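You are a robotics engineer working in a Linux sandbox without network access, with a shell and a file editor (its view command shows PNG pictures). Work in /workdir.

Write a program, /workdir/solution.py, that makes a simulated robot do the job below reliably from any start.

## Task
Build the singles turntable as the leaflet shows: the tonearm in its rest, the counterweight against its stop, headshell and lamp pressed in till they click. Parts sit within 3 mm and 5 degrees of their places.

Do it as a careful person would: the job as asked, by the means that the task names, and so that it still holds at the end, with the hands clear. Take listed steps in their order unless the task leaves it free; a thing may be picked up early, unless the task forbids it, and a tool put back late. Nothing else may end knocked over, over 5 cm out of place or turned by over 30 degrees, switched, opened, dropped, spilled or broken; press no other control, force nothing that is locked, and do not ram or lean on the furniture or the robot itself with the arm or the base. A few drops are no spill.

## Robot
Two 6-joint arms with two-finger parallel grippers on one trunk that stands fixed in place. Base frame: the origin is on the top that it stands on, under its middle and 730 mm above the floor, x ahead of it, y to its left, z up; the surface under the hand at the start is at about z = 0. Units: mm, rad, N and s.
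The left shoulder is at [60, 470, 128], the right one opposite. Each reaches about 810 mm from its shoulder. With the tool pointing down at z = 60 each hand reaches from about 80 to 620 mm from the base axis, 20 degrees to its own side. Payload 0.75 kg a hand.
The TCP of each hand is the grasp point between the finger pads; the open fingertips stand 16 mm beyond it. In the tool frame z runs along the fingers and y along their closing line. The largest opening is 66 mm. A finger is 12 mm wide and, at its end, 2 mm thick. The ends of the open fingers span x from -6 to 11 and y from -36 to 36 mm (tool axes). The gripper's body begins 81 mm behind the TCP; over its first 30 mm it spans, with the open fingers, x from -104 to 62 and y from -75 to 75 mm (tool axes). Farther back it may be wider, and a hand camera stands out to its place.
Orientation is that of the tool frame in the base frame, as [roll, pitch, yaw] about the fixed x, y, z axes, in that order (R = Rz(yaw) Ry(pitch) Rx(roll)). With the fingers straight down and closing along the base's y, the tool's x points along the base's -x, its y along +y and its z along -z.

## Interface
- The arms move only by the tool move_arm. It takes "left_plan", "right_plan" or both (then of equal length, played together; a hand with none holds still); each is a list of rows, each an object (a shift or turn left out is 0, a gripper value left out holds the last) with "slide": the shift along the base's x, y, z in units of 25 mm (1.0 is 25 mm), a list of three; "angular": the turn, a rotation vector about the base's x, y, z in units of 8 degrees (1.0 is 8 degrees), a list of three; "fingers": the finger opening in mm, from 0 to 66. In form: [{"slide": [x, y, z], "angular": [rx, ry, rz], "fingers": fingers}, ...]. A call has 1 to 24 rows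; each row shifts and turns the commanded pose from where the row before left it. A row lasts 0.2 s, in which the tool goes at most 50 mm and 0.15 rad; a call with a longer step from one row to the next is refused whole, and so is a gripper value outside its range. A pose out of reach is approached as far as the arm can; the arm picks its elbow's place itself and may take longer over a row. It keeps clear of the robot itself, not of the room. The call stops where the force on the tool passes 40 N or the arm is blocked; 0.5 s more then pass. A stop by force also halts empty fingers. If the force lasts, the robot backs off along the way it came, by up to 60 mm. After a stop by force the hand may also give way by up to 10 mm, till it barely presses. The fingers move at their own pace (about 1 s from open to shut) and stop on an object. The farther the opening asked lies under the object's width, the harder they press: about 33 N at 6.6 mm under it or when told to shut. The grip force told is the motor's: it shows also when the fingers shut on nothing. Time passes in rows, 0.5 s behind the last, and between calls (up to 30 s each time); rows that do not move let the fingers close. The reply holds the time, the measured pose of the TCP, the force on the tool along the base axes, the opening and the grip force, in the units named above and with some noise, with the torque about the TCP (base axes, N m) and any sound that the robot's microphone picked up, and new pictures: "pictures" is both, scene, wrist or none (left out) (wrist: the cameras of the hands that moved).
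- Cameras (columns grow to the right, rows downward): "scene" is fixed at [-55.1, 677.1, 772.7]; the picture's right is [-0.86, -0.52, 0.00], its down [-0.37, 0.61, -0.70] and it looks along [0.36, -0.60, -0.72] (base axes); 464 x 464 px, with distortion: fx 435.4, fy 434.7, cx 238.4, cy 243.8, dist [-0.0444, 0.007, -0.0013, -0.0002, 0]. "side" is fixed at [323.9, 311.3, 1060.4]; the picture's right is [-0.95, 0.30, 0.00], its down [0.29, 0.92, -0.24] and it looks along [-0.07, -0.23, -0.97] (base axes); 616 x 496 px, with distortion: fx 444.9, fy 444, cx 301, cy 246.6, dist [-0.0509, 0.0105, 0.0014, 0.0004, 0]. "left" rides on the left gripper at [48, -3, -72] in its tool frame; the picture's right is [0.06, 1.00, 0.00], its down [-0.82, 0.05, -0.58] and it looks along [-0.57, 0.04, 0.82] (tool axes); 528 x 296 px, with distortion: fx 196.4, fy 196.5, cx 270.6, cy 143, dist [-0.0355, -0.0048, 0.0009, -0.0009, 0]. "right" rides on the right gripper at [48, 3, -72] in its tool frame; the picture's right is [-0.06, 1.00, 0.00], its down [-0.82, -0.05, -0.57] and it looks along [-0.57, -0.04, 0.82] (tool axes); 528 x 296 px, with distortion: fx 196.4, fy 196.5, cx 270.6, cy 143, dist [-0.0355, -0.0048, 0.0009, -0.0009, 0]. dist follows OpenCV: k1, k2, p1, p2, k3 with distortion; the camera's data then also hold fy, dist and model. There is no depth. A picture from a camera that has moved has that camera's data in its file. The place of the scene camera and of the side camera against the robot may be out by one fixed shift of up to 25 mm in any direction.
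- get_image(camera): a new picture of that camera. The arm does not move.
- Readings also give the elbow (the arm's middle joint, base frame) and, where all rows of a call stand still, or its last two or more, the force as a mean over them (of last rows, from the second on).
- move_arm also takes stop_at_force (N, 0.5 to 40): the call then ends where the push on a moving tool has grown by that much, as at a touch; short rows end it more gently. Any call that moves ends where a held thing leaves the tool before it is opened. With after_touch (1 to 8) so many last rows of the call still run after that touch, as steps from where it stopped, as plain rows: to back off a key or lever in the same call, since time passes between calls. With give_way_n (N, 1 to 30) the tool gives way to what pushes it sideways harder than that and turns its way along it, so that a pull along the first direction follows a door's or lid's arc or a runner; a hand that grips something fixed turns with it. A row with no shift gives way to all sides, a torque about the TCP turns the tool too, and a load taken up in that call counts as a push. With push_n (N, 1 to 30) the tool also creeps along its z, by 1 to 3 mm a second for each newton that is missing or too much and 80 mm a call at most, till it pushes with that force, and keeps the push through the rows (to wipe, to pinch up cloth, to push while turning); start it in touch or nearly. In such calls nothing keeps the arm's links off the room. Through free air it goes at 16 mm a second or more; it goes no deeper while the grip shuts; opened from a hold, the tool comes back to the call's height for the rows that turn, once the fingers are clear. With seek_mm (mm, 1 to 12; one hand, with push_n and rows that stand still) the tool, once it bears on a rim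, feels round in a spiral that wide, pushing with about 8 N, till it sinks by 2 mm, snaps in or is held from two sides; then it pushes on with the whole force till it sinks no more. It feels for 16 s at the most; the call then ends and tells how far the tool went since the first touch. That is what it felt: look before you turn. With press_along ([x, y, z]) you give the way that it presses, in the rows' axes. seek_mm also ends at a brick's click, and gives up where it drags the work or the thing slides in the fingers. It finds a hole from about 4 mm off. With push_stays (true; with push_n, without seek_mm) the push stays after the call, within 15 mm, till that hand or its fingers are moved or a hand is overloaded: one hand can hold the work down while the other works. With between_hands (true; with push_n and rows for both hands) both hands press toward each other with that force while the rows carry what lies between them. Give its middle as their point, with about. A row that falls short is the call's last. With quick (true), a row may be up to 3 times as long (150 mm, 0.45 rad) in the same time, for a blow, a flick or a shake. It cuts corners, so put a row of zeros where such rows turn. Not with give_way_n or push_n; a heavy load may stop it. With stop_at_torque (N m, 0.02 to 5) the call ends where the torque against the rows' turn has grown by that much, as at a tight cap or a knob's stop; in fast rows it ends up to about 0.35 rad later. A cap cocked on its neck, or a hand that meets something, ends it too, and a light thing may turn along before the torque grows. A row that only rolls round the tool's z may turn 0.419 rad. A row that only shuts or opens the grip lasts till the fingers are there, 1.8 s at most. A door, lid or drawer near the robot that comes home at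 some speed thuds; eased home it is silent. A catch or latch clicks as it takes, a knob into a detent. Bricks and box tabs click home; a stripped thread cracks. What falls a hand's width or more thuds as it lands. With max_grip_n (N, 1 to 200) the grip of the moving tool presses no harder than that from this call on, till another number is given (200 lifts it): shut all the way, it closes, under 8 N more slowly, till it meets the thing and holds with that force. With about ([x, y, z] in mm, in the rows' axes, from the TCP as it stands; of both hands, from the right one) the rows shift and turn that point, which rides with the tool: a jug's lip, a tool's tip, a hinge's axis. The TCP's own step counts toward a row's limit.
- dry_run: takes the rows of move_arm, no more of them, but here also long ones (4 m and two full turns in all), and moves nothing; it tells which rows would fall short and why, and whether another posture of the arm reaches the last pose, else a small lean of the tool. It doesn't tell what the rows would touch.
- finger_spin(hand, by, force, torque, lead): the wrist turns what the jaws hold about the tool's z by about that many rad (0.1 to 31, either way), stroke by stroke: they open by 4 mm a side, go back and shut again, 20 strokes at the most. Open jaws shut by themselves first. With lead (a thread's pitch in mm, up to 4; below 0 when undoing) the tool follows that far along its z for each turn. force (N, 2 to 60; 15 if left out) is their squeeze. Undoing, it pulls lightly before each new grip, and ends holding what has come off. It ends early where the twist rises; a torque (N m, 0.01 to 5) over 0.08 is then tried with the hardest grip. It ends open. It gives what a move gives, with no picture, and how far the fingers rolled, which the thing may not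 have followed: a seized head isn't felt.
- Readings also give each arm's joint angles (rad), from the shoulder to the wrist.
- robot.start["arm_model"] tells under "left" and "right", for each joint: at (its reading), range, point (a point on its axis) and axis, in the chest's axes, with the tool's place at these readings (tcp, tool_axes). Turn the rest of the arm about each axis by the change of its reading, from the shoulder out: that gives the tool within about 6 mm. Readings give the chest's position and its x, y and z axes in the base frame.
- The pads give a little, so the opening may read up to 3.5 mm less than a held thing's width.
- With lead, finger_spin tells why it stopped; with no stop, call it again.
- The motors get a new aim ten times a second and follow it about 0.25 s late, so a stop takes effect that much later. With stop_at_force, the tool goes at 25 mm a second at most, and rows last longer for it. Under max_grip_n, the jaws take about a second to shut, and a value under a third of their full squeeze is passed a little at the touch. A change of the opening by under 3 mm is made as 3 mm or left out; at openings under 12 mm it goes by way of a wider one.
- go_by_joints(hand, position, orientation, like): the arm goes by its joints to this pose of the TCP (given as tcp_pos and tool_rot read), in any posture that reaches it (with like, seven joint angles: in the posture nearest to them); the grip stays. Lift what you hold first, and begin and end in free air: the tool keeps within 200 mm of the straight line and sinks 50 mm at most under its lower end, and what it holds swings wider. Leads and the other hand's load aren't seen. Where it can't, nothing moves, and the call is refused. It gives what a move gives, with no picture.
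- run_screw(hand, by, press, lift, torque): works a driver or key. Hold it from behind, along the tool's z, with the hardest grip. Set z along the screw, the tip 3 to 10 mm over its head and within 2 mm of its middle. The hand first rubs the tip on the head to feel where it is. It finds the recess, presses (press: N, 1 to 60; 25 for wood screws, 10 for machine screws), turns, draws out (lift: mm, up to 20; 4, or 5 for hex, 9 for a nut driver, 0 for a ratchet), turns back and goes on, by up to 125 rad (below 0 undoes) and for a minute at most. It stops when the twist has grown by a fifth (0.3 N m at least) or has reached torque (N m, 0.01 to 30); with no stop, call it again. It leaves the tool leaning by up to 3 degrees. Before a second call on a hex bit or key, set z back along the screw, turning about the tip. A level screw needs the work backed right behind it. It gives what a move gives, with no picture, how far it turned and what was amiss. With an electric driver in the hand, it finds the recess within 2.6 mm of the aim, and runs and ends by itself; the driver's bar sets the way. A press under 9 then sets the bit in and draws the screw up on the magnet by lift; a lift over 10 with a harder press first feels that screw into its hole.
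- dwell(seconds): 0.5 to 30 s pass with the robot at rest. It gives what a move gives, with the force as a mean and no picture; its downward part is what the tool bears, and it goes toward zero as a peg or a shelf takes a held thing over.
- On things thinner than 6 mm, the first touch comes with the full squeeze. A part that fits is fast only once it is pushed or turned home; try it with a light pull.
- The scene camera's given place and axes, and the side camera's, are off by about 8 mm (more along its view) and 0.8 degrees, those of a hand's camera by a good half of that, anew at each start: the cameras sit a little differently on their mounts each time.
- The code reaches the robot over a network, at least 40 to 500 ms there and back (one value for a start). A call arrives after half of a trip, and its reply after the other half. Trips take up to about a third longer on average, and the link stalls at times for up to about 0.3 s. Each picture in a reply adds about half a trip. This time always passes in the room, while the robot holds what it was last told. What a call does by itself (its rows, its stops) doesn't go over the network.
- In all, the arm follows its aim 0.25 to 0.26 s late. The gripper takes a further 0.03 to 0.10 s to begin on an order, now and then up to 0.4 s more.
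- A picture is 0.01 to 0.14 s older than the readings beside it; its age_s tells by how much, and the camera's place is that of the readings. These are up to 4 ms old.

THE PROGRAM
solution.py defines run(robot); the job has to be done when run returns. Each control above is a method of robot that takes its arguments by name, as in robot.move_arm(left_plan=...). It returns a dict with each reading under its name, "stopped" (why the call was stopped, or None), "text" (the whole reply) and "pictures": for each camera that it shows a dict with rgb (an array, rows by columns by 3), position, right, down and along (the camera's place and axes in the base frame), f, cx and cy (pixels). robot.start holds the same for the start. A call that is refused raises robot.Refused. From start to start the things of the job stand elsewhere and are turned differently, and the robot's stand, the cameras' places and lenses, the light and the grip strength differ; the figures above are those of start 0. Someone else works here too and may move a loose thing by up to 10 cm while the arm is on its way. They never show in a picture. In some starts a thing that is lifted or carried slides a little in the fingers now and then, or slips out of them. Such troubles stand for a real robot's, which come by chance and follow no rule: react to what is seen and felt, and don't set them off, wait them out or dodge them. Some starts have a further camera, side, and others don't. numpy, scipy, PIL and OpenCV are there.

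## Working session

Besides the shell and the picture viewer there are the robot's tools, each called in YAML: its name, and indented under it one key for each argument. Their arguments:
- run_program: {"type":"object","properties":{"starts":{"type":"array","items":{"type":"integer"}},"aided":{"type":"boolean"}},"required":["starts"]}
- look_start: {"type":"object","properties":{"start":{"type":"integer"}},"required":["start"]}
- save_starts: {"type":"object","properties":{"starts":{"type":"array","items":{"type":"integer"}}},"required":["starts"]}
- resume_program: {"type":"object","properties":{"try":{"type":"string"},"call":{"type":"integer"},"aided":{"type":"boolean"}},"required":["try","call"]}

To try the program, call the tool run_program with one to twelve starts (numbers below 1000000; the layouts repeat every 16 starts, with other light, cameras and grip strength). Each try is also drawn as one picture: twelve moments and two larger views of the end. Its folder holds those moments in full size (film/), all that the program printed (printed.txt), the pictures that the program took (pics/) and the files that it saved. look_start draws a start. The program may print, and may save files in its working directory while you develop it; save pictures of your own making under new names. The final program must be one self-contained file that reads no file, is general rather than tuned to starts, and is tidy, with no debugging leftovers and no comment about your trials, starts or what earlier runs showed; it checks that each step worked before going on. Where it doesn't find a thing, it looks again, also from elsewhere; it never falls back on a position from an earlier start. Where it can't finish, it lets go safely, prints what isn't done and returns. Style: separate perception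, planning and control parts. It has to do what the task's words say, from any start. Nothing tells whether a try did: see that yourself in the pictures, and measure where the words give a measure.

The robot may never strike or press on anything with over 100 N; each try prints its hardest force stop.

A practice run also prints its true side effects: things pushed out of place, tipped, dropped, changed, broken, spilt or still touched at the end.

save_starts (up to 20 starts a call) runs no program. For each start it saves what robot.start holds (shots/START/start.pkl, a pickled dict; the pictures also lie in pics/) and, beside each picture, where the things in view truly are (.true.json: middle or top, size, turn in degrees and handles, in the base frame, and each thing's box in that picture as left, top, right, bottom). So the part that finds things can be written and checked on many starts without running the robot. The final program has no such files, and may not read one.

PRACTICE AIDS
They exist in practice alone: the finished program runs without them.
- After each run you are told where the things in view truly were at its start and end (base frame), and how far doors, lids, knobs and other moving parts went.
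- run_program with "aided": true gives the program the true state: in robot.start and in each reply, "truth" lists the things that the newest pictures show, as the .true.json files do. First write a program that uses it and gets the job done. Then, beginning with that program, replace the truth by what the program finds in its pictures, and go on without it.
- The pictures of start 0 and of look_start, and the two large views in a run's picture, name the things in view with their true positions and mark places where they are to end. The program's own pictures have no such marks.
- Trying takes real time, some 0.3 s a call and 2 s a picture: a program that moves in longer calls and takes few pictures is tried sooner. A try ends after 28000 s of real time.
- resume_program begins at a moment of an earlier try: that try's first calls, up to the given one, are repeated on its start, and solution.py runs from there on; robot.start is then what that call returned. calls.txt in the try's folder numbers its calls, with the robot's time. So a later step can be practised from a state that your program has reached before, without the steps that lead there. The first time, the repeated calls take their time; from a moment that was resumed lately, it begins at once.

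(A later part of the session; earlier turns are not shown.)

```bash
cd /workdir && cat src/70_job.py
```

```text
# ======================================================================================
# The job
# ======================================================================================

class Missing(Unable):
    """A thing was not found although the whole work area was searched."""


class Askew(Unable):
    """A part does not lie in the fingers as it was thought to."""


class Scout:
    """Takes the hand cameras to where they are needed, and keeps the estimate true."""

    def __init__(self, motion):
        self.motion, self.arms, self.world = motion, motion.arms, motion.world
        self.support = {}

    def look(self, hand, without=()):
        """Take in a picture from where a hand is, and tell each thing's support in it."""
        self.motion.check_load(hand)
        for name in self.world.children(hand):
            self.world.loosen(name, 0.25)
        self.support = observe(self.world, self.arms.view(hand), without)
        return self.support

    def sweep(self):
        """Pictures of the whole work area from above; one with the fingers half shut shows where each camera sits."""
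        views = []
        for hand, side in (("right", -1), ("left", 1)):
            for y, tilt, opening in ((540, 0, WIDEST), (380, 0, 25), (220, 0, WIDEST), (115, 15, WIDEST)):
                tool = Pose(pointing(-90 * side, tilt), (290, side * y, 260))
                self.motion.travel(hand, self.arms.linkages[hand].solve(tool))
                if abs(self.arms.gap(hand) - opening) > 5:
                    self.arms.fingers(hand, opening)
                views.append(self.arms.view(hand))
                self.world.add_view(views[-1])
        self.world.fit(views, sum(FINGER_NAMES.values(), []), FAR[1:])
        return views

    def survey(self):
        """Find the things from above. Of one that is seen only dimly, the likeliest spot is noted."""
        world, views = self.world, self.sweep()
        for name in ("plinth", "board", "leaflet", "platter", "hub", "adapter", "lamp"):
            if name in world.parent:
                continue
            found = sight(world, name, views, rounds=FAR if name in UPRIGHT else FAR[1:] if name == "platter" else NEAR)
            if found and found[0].sound:
                world.adopt(found[0].world)
                if name == "board":
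                    for part, cradle in CRADLES.items():
                        world.put(part, world.pose("board") @ cradle, TUMBLING, share=0.4)
                    world.fit(views, list(CRADLES))
            elif found:
                self.motion.lost[name] = found[0].world.centre(name)

    def look_at(self, target, distance, without=(), earlier=(), hands=HANDS):
        """A view of a spot, from another side than some earlier views; None where no idle hand gets there."""
        for hand in filter(self.world.children, HANDS):
            self.motion.go_home(hand)
        eyes = [self.world.camera(view).t for view in earlier]
        options = [Planner(self.world, hand).viewpoints(target, self.arms.angles(hand), distance, eyes, without)
                   for hand in hands if not self.world.children(hand)]
        return self._look_from(heapq.merge(*options, key=lambda option: option[0]), without)

    def _look_from(self, viewpoints, without=()):
        for _, hand, angles in itertools.islice(viewpoints, 5):
            with suppress(Blocked):
                self.motion.travel(hand, angles)
                if self.arms.gap(hand) < 45:
                    self.arms.fingers(hand, WIDEST)
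                self.look(hand, without)
                return self.world.views[-1]
        return None

    def look_around(self, target, without=(), distance=70):
        first = self.look_at(target, distance, without)
        second = first and self.look_at(target, distance, without, [first], [first.hand])
        return [view for view in (first, second) if view]

    def look_across(self, name):
        """Have the idle hand look at a held part along the line on which the fingers close, if it gets there."""
        holder = self.world.parent[name]
        hand, target = OTHER[holder], self.motion.pose(name)(PARTS[name].guides).mean(0)
        self.world.loosen(name, 0.6)
        self._look_from(self.motion.planner(hand).viewpoints(target, self.arms.angles(hand), without=[name],
                                                             along=self.motion.tool(holder).R[:, 1]))
        self.motion.go_home(hand)

    def locate(self, name):
        """Find a thing's pose from close by. Where it is not at its last place, search ever further from there."""
        world = self.world
        last = world.centre(name) if name in world.parent else self.motion.lost.get(name, np.array([300, -200, 0]))
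        if self._examine(name, last):
            return
        if not world.children(name):
            world.forget(name)
        spots = sorted(SEARCH_SPOTS, key=lambda spot: np.linalg.norm(spot[:2] - last[:2]))
        for first in range(0, len(spots), 3):
            world.drop_views()
            views = [view for view in (self.look_at(spot, 170, [name]) for spot in spots[first:first + 3]) if view]
            found = views and sight(world, name, views)
            if found and found[0].promising and self._examine(name, found[0].world.centre(name)):
                return
        raise Missing(f"the {name} is nowhere to be seen")

    def _examine(self, name, spot):
        """Look for a thing at a spot and, if it seems to be nearby, there; tell whether it was found."""
        world = self.world
        for _ in range(3):
            world.drop_views()
            views = self.look_around(np.r_[spot[:2], np.clip(spot[2], 10, 110)], [name], 200 if name in UPRIGHT else 70)
            found = views and sight(world, name, views, spot, 140, FAR if name in UPRIGHT else NEAR)
            if not found or not found[0].promising:
                return False
            spot, last = found[0].world.centre(name), spot
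            if np.linalg.norm((spot - last)[:2]) < 30:
                best = self._make_sure(name, views, found)
                if best.sound:
                    world.adopt(best.world)
                return best.sound
        return False

    def _make_sure(self, name, views, found):
        """Add views from further sides while it is in doubt which way round a part lies; return the best sighting."""
        while len(views) < 4 and is_in_doubt(name, found):
            spot = found[0].world.centre(name)
            view = self.look_at(spot, 70, [name], views, [views[0].hand])
            if not view:
                break
            views = views + [view]
            found = sight(self.world, name, views, spot, 40, known=[found[0].world.pose(name)])
        return found[0]


class Job:
    """The steps of the leaflet, each checked before the next."""

    TRIES = 12
    POKES = (8, 12, 16, 20, 25, 30)

    def __init__(self, robot):
        self.arms = Arms(robot)
        self.world = World(self.arms.linkages, self.arms.mounts)
        self.motion = Motion(self.arms, self.world)
        self.scout = Scout(self.motion)
        self.seated, self.clicked, self.failures = set(), set(), dict.fromkeys(PARTS, 0)

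    def holder(self, name):
        return self.world.parent.get(name) if self.world.parent.get(name) in HANDS else None

    def way(self, name):
        return self.world.pose(PARTS[name].mate).R @ PARTS[name].way

    def misfit(self, name):
        return PARTS[name].misfit(self.world.pose(PARTS[name].mate), self.motion.pose(name))

    # ---- taking

    def grasp(self, name, stance):
        """Close in on a part by sight and shut the fingers on it. Returns its pose in the tool's frame."""
        motion, arms, hand, grip = self.motion, self.arms, stance.hand, stance.grip
        planned = stance.tool
        for standoff in (STANDOFF, 22):
            motion.move(hand, backed(stance.tool, standoff))
            if abs(arms.gap(hand) - stance.opening) > 2:
                arms.fingers(hand, stance.opening)
            support = self.scout.look(hand)[name]
            pose = motion.pose(name) if self.holder(name) else as_it_rests(name, motion.pose(name))
            stance.tool = nearest_tool([pose @ turn_ for turn_ in PARTS[name].alike], grip.held, stance.tool)
            if support.denies or stance.tool.apart(planned) > (25 if self.holder(name) else 10):
                raise Unable(f"the {name} is no longer where it was")
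        try:
            motion.home_in(hand, stance.tool, stance.tool.R[:, 2], grip.pads, 1.2)
            arms.fingers(hand, 0)
            if not grip.least < arms.gap(hand) < grip.width + 3:
                raise Unable(f"the fingers have not got hold of the {name}")
        except Unable:
            arms.fingers(hand, stance.opening)
            motion.back_off(hand)
            raise
        motion.grips[hand] = grip
        return grip.held.moved((motion.tool(hand).inv(stance.tool(grip.spot)) - grip.spot) * [1, 0, 1])

    def check_hold(self, name, hand):
        if self.scout.look(hand)[name].denies:
            raise Askew(f"the {name} does not lie in the fingers as it should")

    def take(self, name):
        """Take a part up from where it lies, or draw it off its mate if it is on that askew."""
        engaged = PARTS[name].has_entered(self.misfit(name))
        for rider in self.world.children(name):
            self.seated.discard(rider)
            self.motion.lose(rider)
        stance = choose_grip(self.world, name) or choose_grip(self.world, name, leeway=LEEWAY)
        if not stance:
            raise Unable(f"the {name} lies where no hand can take it")
        held = self.grasp(name, stance)
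        self.world.drop_views()
        self.world.hold(name, stance.hand, held)
        self.clicked.discard(name)
        if engaged:
            self.withdraw(name)
        else:
            self.motion.slide(stance.hand, self.motion.tool(stance.hand).moved(45 * Z))
        self.check_hold(name, stance.hand)

    def hand_over(self, name, handover):
        giver, taker = handover.giving.hand, handover.taking.hand
        self.motion.travel(giver, self.world.angles_for(giver, handover.giving.tool))
        self.world.drop_views()
        self.check_hold(name, giver)
        self.world.doubt(self.world.views[-1], spread(4, 1))
        held = self.grasp(name, handover.taking)
        self.arms.fingers(giver, handover.giving.opening)
        self.world.hold(name, taker, held)
        self.motion.back_off(giver)
        self.check_hold(name, taker)

    def grip(self, name):
        return self.motion.grips[self.holder(name)].holding(self.world.mean[name])

    def make_ready(self, name):
        """Change the hold on a part, in mid-air or by way of the table, till it can be seated. Returns that stance."""
        for changes in range(5):
            hand, grip = self.holder(name), self.grip(name)
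            stance = grip.cost < MAKESHIFT and Planner(self.world, hand, leeway=LEEWAY).leaving(name, grip, 35)
            cost = stance.cost - 5 * (1 + changes) if stance else STRANDED
            if cost < HANDING:
                return stance
            relay = Relay(self.world, name, hand, LEEWAY)
            parking = relay.parking(grip, min(cost - PARKING, 16))
            handover = relay.handover(grip, PARKING + parking.cost + 5 * changes if parking else cost)
            if handover:
                self.hand_over(name, handover)
            elif stance and not parking:
                return stance
            else:
                self.put_down(name, parking)
                self.scout.locate(name)
                self.take(name)
        raise Askew(f"the {name} cannot be seated as it is held")

    # ---- seating

    def seating_tool(self, name, stance):
        """Where a stance's tool has to be, by the newest estimate, for its part to sit."""
        return nearest_tool(PARTS[name].seats(self.world.pose(PARTS[name].mate)), self.world.mean[name], stance.tool)

    def present(self, name, stance):
        """Bring a held part, by sight, in line with its seat and just short of its mate."""
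        world, motion, part, hand = self.world, self.motion, PARTS[name], stance.hand
        planned = stance.tool

        def before(distance):
            stance.tool = self.seating_tool(name, stance)
            if stance.tool.apart(planned, 60) > 25:
                raise Unable(f"the {name} or its seat has shifted")
            return stance.tool.moved(-(part.depth + distance) * self.way(name))

        world.drop_views()
        for distance in (18, 9, 9, 9):
            aimed = before(distance)
            motion.move(hand, aimed)
            self.check_hold(name, hand)
            for thing in {"plinth", part.mate} - {"hub"}:
                if self.scout.support[thing].denies:
                    raise Unable(f"the {thing} is not where it was thought to be")
            if distance == 18 and (name == "lamp" or self.failures[name]):
                self.scout.look_across(name)
            if distance < 18 and aimed.apart(before(distance)) < 2:
                break
        motion.home_in(hand, before(2), self.way(name), world.mean[name](part.guides), 0.7)

    def insert(self, name, stance):
        """Ease a presented part onto its mate and push it home."""
        arms, world, part, hand = self.arms, self.world, PARTS[name], stance.hand
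        line, way, clicks = stance.tool, self.way(name), arms.clicks
        arms.press(hand, way, 4, part.depth + 4)
        if not part.has_entered(self.misfit(name)):
            arms.seek(hand, way, 8)
            line = self.motion.tool(hand)
        if not (part.clicks and arms.clicks > clicks):
            self.check_entry(name, hand)
            self.motion.shove(hand, line, way, world.mean[name](part.guides[0]), part.forces)
        if part.clicks and arms.clicks > clicks:
            self.clicked.add(name)
        elif part.clicks and part.button is None:
            self.check_entry(name, hand)
            raise Unable(f"the {name} has not clicked")

    def glide(self, name, stance):
        """Slide a presented part along its mate, and leave it lightly pushed against its stop."""
        hand, way = stance.hand, self.way(name)
        for _ in range(3):
            self.motion.advance(hand, self.seating_tool(name, stance).moved(3 * way), way)
            reached = self.misfit(name).short < 2
            if not PARTS[name].has_entered(self.misfit(name)):
                self.arms.seek(hand, way, 6)
            self.check_entry(name, hand)
            if reached:
                return
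        if self.misfit(name).short > 5:
            raise Unable(f"the {name} has stuck on its way")

    def look_after_touch(self, name, hand):
        """Look at a part and at all that a push on it may have shifted, and tell the part's support."""
        self.world.loosen("plinth", 0.1)
        if PARTS[name].mate != "plinth":
            self.world.loosen(PARTS[name].mate, 0.7)
        return self.scout.look(hand)[name]

    def check_entry(self, name, hand):
        self.world.loosen(name, 0.3)
        self.look_after_touch(name, hand)
        if not PARTS[name].has_entered(self.misfit(name)):
            raise Unable(f"the {name} has not gone onto its seat")

    def withdraw(self, name):
        """Draw a held part back from its mate, if it is at that."""
        hand, misfit, depth = self.holder(name), self.misfit(name), PARTS[name].depth
        if misfit.aside < 30 and -30 < misfit.short < depth + 10:
            self.motion.slide(hand, self.motion.tool(hand).moved((misfit.short - depth - 14) * self.way(name)), Motion.SLOW)

    def settle(self, name, along=0):
        """From now on, take a part to be on its seat, give or take so many mm along its way."""
        part = PARTS[name]
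        pose = self.world.pose(part.mate).inv @ self.motion.pose(name)
        seat = part.nearest_seat(Pose(), pose)
        seat.R = swing(pose.R[:, 2], seat.R[:, 2]) @ pose.R
        self.world.put(name, seat, part.slack(along), part.mate, 0.7)

    def release(self, name, stance):
        self.settle(name, along=4)
        self.arms.fingers(stance.hand, stance.opening)
        self.world.drop_views()
        self.motion.back_off(stance.hand)
        self.check_seat(name, stance.hand)

    def check_seat(self, name, hand):
        if self.look_after_touch(name, hand).weak:
            raise Unable(f"the {name} does not seem to sit right")

    def poke(self, name):
        """Press a part that has entered its mate home with shut fingertips."""
        world, motion, part = self.world, self.motion, PARTS[name]
        stances = [stance for stance in (Planner(world, hand).poking(name) for hand in HANDS) if stance]
        if not stances:
            raise Unable(f"no hand can press on the {name}")
        stance = min(stances, key=lambda each: each.cost + 2 * (each.hand != world.views[-1].hand))
        hand, way, clicks = stance.hand, self.way(name), self.arms.clicks

        def above(distance):
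            return stance.tool.moved(world.pose(name)(part.button) - stance.tool(FINGERTIP) - distance * way)

        motion.move(hand, above(40))
        self.check_seat(name, hand)
        self.arms.fingers(hand, 0)
        motion.slide(hand, above(14))
        self.check_seat(name, hand)
        motion.home_in(hand, above(3), way, [FINGERTIP], 0.8)
        self.arms.press(hand, way, 3, 6)
        motion.shove(hand, motion.tool(hand), way, FINGERTIP, self.POKES)
        if self.arms.clicks > clicks:
            self.clicked.add(name)
            self.settle(name)
        motion.slide(hand, above(40))
        self.arms.fingers(hand, WIDEST)
        self.check_seat(name, hand)

    def sits(self, name):
        return self.misfit(name).none and (name in self.clicked or not PARTS[name].clicks)

    def fit(self, name):
        """One try at a step of the leaflet, from wherever the part is."""
        part = PARTS[name]
        for other in PARTS:
            if other != name and self.holder(other):
                self.put_down(other)
        if "plinth" not in self.world.parent or self.failures[name]:
            self.scout.locate("plinth")
        if not self.holder(name):
            self.scout.locate(name)
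            if not (self.sits(name) or part.button is not None and part.has_entered(self.misfit(name))):
                self.take(name)
        if self.holder(name):
            stance = self.make_ready(name)
            self.present(name, stance)
            (self.glide if part.glides else self.insert)(name, stance)
            self.release(name, stance)
        if part.button is not None and not self.sits(name):
            self.poke(name)
        if not self.sits(name):
            raise Unable(f"the {name} does not seem to sit right")
        self.settle(name)

    def put_down(self, name, stance=None):
        """Lay a held part on the table: as planned, else ready to be seated, else just as it hangs from the hand."""
        hand, grip = self.holder(name), self.grip(name)
        planner, hanging = Planner(self.world, hand, leeway=LEEWAY), [-grip.held.R[2]]
        stance = (stance or planner.parking(name, grip, PARTS[name].rests, 16, takers=[hand])
                  or planner.parking(name, grip, hanging, room=90) or planner.parking(name, grip, hanging, room=15))
        if not stance:
            raise Unable(f"there is no room to put the {name} down")
        self.motion.move(hand, stance.tool.moved(25 * Z))
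        self.let_go(name, stance.opening)

    def let_go(self, name, opening):
        """Lower a held part till it bears on what lies under it, and leave it there."""
        hand = self.holder(name)
        for _ in range(8):
            height = self.motion.tool(hand).t[2]
            self.arms.press(hand, -Z, 4, 30)
            if height - self.motion.tool(hand).t[2] < 35:
                break
        pose = self.motion.pose(name)
        self.arms.fingers(hand, opening)
        self.world.put(name, pose, TUMBLING)
        self.motion.back_off(hand)

    def review(self, name):
        """Look at a seated part once more, and open its step again unless it plainly sits."""
        self.world.drop_views()
        self.world.loosen("plinth", 0.2)
        self.world.loosen(name, 0.7)
        if self.scout.look_at(self.world.centre(name), 70) and (self.scout.support[name].weak or not self.sits(name)):
            self.seated.discard(name)

    # ---- the whole

    def attempt(self, step, *arguments):
        """Do a step, and return the trouble that it ran into, if any."""
        try:
            step(*arguments)
        except Exception as trouble:
            print(f"Trouble: {trouble}.")
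            return trouble
        return None

    def recover(self, name, trouble):
        """Clear up after a failed try at a step."""
        self.failures[name] += self.TRIES // 3 if isinstance(trouble, Missing) else 1
        if self.holder(name):
            self.attempt(self.withdraw, name)
        if self.holder(name) and (isinstance(trouble, Askew) or self.failures[name] % 3 == 0):
            self.attempt(self.put_down, name)
        if PARTS[name].mate == "tonearm":
            self.attempt(self.review, "tonearm")

    def open_steps(self):
        return [name for name in PARTS if name not in self.seated]

    def assemble(self):
        """Do the open steps in their order, till none is left or one has failed too often."""
        while self.open_steps() and self.failures[self.open_steps()[0]] < self.TRIES:
            name = self.open_steps()[0]
            trouble = self.attempt(self.fit, name)
            if trouble:
                self.recover(name, trouble)
            else:
                self.seated.add(name)

    def build(self):
        if not self.world.parent:
            self.attempt(self.scout.survey)
        self.assemble()
        if not self.open_steps():
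            for name in list(PARTS)[:0:-1]:
                self.attempt(self.review, name)
            self.assemble()
        for hand in HANDS:
            for name in self.world.children(hand):
                if self.attempt(self.put_down, name) and self.holder(name):
                    self.attempt(self.let_go, name, min(self.arms.gap(hand) + 10, WIDEST))
            self.attempt(self.motion.go_home, hand)
        print("Not done: " + ", ".join(self.open_steps()) + "." if self.open_steps() else "The turntable is built.")


def run(robot):
    Job(robot).build()
```

```bash
cd /workdir && cat src/00_head.py src/60_control.py
```

```text
"""Assemble the singles turntable with two arms and their hand cameras.

The file has five parts: geometry, the models of the things, perception, planning and control,
followed by the job itself. Lengths are in mm, forces in N, angles in rad unless a name says otherwise.
"""
import copy
import heapq
import itertools
from contextlib import suppress
from dataclasses import dataclass
from functools import cached_property

import cv2
import numpy as np
from scipy.linalg import block_diag
from scipy.spatial import ConvexHull
from scipy.spatial.transform import Rotation
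from scipy.stats import qmc

# ======================================================================================
# Control
# ======================================================================================

class Arms:
    """Both arms. Their joints are soft and stick, so each joint is aimed ahead of where it is to go."""

    # How far each joint trails its aim: at least, and per mm of the hand's lever about it.
    SAG = np.array([[0, 6.8, 0, 0, 0, 0], [0, -0.061, -0.025, -0.05, -0.05, 0]]) / 1000
    FRICTION = np.array([[3, 6.4, 8.5, 3, 4.6, 2.6], [0, 0.026, 0, 0, 0, 0]]) / 1000
    STIFFNESS = np.array([200, 300, 290, 80, 80, 30]) * 1000     # N mm per rad

    def __init__(self, robot):
        self.robot, start = robot, robot.start
        chest = Pose(np.transpose(start["chest axes"]), start["chest position"])
        self.linkages = {hand: Linkage(start["arm_model"][hand], chest) for hand in HANDS}
        self.clicks, self.aims, self.ways = 0, {}, {}
        self.learnt = {hand: np.zeros((3, 6)) for hand in HANDS}
        self._read(start)
        self.mounts = {hand: self.told[hand].inv @ Picture(start["pictures"][hand]).told for hand in HANDS}
        for hand in HANDS:
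            self.relax(hand)

    def _read(self, reply):
        self.reply, self.postures, self.told = reply, {}, {}
        self.clicks += any(sound in str(reply.get("heard")) for sound in ("snap", "click"))
        for hand, linkage in self.linkages.items():
            self.told[hand] = Pose(Rotation.from_euler("xyz", reply[f"{hand}_tool_rot"]).as_matrix(),
                                   reply[f"{hand}_tcp_pos"])
            rough = linkage.angles(reply[f"{hand}_joint angles"])
            fine = linkage.solve(self.told[hand], rough)
            angles = fine if fine is not None and np.abs(fine - rough).max() < 0.05 else rough
            self.postures[hand] = Posture(angles, reply[f"{hand}_finger_gap"])

    def angles(self, hand):
        return self.postures[hand].angles

    def gap(self, hand):
        return self.postures[hand].gap

    def view(self, hand):
        return View(hand, Picture(self.robot.get_image(camera=hand)["pictures"][hand]), self.postures)

    def _lead(self, hand, angles, ways):
        """How far ahead each joint is aimed when it moves the given way: 1, -1, or 0 for rest."""
        points, axes, tool = self.linkages[hand].chain(angles)
        lever = np.cross(tool(-110 * Z) - points, axes)[:, 2]
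        friction = self.FRICTION[0] + self.FRICTION[1] * np.abs(lever)
        return self.SAG[0] + self.SAG[1] * lever + ways * friction + self.learnt[hand][ways, range(6)]

    def relax(self, hand):
        """Aim an arm so that it rests where it is. This ends any push and makes its aim known again."""
        self.ways[hand] = np.zeros(6, int)
        self.aims[hand] = self.angles(hand) + self._lead(hand, self.angles(hand), self.ways[hand])
        pose = self.linkages[hand].pose(self.aims[hand])
        try:
            self._read(self.robot.go_by_joints(hand=hand, position=pose.t.tolist(),
                                               orientation=Rotation.from_matrix(pose.R).as_euler("xyz").tolist(),
                                               like=list(self.reply[f"{hand}_joint angles"])))
        except self.robot.Refused:
            self.aims[hand] = self.angles(hand)

    def _play(self, hand, rows, **options):
        """Play rows, and tell why they stopped early, if they did."""
        for first in range(0, len(rows), 24):
            try:
                self._read(self.robot.move_arm(**{f"{hand}_plan": rows[first:first + 24]}, **options))
                stopped = self.reply["stopped"]
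            except self.robot.Refused as refusal:
                stopped = str(refusal)
            if stopped:
                self.relax(hand)
                return stopped
        return None

    def _rows(self, hand, start, end, stride, eased=False):
        """Rows that take the aim from one posture to another, joint by joint in step."""
        for count in itertools.count(1):
            shares = np.r_[:count, count - np.array([0.5, 0.2, 0] if eased else [0])] / count
            poses = [self.linkages[hand].pose(start + share * (end - start)) for share in shares]
            steps = np.array([a.step_to(b) for a, b in zip(poses, poses[1:])])
            if np.linalg.norm(steps.reshape(-1, 2, 3) / [[stride], [stride / 260]], axis=2).max() < 1:
                return [{"slide": (step[:3] / 25).tolist(), "angular": (np.degrees(step[3:]) / 8).tolist()}
                        for step in steps]

    def follow(self, hand, stops, stride, learn=False):
        """Pass through some postures by so many mm a row, and tell why the arm stopped early, if it did.

        Before a joint turns round, its aim crosses the friction band. With learn, the final miss corrects later aims.
        """
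        last, ways, aim, rows = self.angles(hand), self.ways[hand], self.aims[hand], []
        for index, stop in enumerate(stops):
            onward = np.where(np.abs(stop - last) > 0.0015, np.sign(stop - last), ways).astype(int)
            if (onward != ways).any():
                ready = aim + 0.85 * (self._lead(hand, last, onward) - self._lead(hand, last, ways))
                rows += self._rows(hand, aim, ready, 20)
                aim = ready
            end = stop + self._lead(hand, stop, onward)
            rows += self._rows(hand, aim, end, stride, index == len(stops) - 1)
            last, ways, aim = stop, onward, end
        self.aims[hand], self.ways[hand] = aim, ways
        stopped = self._play(hand, rows)
        if learn and not stopped:
            self.learnt[hand][ways, range(6)] += 0.6 * np.clip(last - self.angles(hand), -0.008, 0.008)
        elif stride > 25:
            self.learnt[hand] *= 0.5
        return stopped

    def fingers(self, hand, opening):
        self._play(hand, [{"fingers": float(opening)}, {}])

    def press(self, hand, way, force, reach):
        """Creep along a way, for about so many mm at most, till the tool pushes with the force."""
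        if not self._play(hand, [{}] * min(7 + int(reach / 3), 24), push_n=force, press_along=way.tolist()):
            self.relax(hand)

    def push(self, hand, angles, force, point):
        """Aim at a posture and, beyond it, by as much as each joint gives when a point of the tool exerts a force."""
        points, axes, tool = self.linkages[hand].chain(angles)
        self.ways[hand] = np.zeros(6, int)
        aim = angles + self._lead(hand, angles, self.ways[hand]) + np.cross(axes, tool(point) - points) @ force / self.STIFFNESS
        rows, self.aims[hand] = self._rows(hand, self.aims[hand], aim, 2.5), aim
        return self._play(hand, rows + [{}] * 3)

    def seek(self, hand, way, force):
        """Feel round for a hole, and press into it."""
        if not self._play(hand, [{}], push_n=force, press_along=way.tolist(), seek_mm=4):
            self.relax(hand)


class Motion:
    """Moves the hands among the things, in the coordinates of the estimate."""

    BRISK, STEADY, SLOW = 30, 12, 4     # mm a row

    def __init__(self, arms, world):
        self.arms, self.world = arms, world
        self.grips, self.lost = {}, {}

    def tool(self, hand):
        return self.world.tool(hand, self.arms.angles(hand))

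    def pose(self, name):
        """Where a thing is now, held or not."""
        parent = self.world.parent[name]
        return self.tool(parent) @ self.world.mean[name] if parent in HANDS else self.world.pose(name)

    def planner(self, hand):
        return Planner(self.world, hand, self.arms.postures[OTHER[hand]])

    def lose(self, name):
        """Strike a thing and its riders from the estimate, and note where to look for them first."""
        for each in reversed(self.world.family(name)):
            self.lost[each] = self.pose(each)(SHAPES[each].centre)
            self.world.forget(each)

    def check_load(self, hand):
        """Give up on a held part if the fingers have shut behind it."""
        for name in self.world.children(hand):
            if self.arms.gap(hand) < self.grips[hand].least:
                self.lose(name)
                raise Unable(f"the {name} has slipped out of the fingers")

    def _follow(self, hand, stops, stride, learn=False):
        stopped = self.arms.follow(hand, stops, stride, learn)
        if stopped and self.world.children(hand):
            self.arms.fingers(hand, 0)
        self.check_load(hand)
        if stopped:
            raise Unable(f"the {hand} arm was stopped on its way ({stopped})")

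    def travel(self, hand, goal):
        """Take an arm through free air to a posture; an idle other arm first goes home."""
        if not self.world.children(OTHER[hand]):
            self.go_home(OTHER[hand])
        self._travel(hand, goal)

    def go_home(self, hand):
        if np.abs(self.arms.angles(hand) - home(self.world, hand)).max() > 0.1:
            self._travel(hand, home(self.world, hand))

    def _travel(self, hand, goal):
        if goal is None:
            raise Unable("a pose is out of reach")
        self._follow(hand, self.planner(hand).route(self.arms.angles(hand), goal, self.arms.gap(hand)), self.BRISK)
        if np.abs(self.arms.angles(hand) - goal).max() > 0.08:
            raise Unable(f"the {hand} arm has not got to where it was sent")

    def _line(self, hand, start, end):
        """The postures along a straight line, without the first."""
        count = 1 + int(np.linalg.norm(end.t - start.t) / 18)
        stops = [self.world.angles_for(hand, start.toward(end, (step + 1) / count), self.arms.angles(hand))
                 for step in range(count)]
        if any(stop is None for stop in stops):
            raise Unable("a pose is out of reach")
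        return stops

    def slide(self, hand, tool, stride=STEADY):
        """Move a hand in a straight line."""
        self._follow(hand, self._line(hand, self.tool(hand), tool), stride)

    def back_off(self, hand):
        self.slide(hand, backed(self.tool(hand), STANDOFF))

    def move(self, hand, tool):
        """Move a hand straight to a pose that is near, and else by a planned way."""
        step = self.tool(hand).step_to(tool)
        if np.linalg.norm(step[:3]) < STANDOFF and np.linalg.norm(step[3:]) < 0.15:
            self.slide(hand, tool)
        else:
            self.travel(hand, self.world.angles_for(hand, tool))

    def home_in(self, hand, tool, way, points, tolerance):
        """Bring a hand slowly along a way to a pose, again and again till some points of it miss by little."""
        before, counted = tool.moved(-7 * way), np.eye(3) - 0.5 * np.outer(way, way)
        for attempt in range(5):
            self._follow(hand, self._line(hand, self.tool(hand), before) + self._line(hand, before, tool), self.SLOW, True)
            miss = np.linalg.norm((self.tool(hand)(points) - tool(points)) @ counted, axis=1).max()
            if miss < tolerance * (1 + attempt / 4):
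                break
        return miss

    def advance(self, hand, tool, way):
        """Slide a hand along a way to a pose in short steps, and stop pushing on where it falls behind."""
        while True:
            left = max((tool.t - self.tool(hand).t) @ way - 8, 0)
            self.slide(hand, tool.moved(-left * way), self.SLOW)
            if not left or (tool.t - self.tool(hand).t) @ way > left + 3:
                return

    def shove(self, hand, line, way, point, forces):
        """Push along a way with growing forces till something clicks or gives way, and tell whether it clicked.

        The tool is kept on the line through a pose; the force acts at a point of the tool.
        """
        clicks, start = self.arms.clicks, self.tool(hand)(point) @ way
        for force in forces:
            depth = self.tool(hand)(point) @ way
            angles = self.world.angles_for(hand, line.moved(way * (depth - line(point) @ way)), self.arms.angles(hand))
            if (angles is None or depth > start + 8 or self.arms.push(hand, angles, force * way, point)
                    or self.arms.clicks > clicks):
                break
        self.arms.relax(hand)
        return self.arms.clicks > clicks
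```

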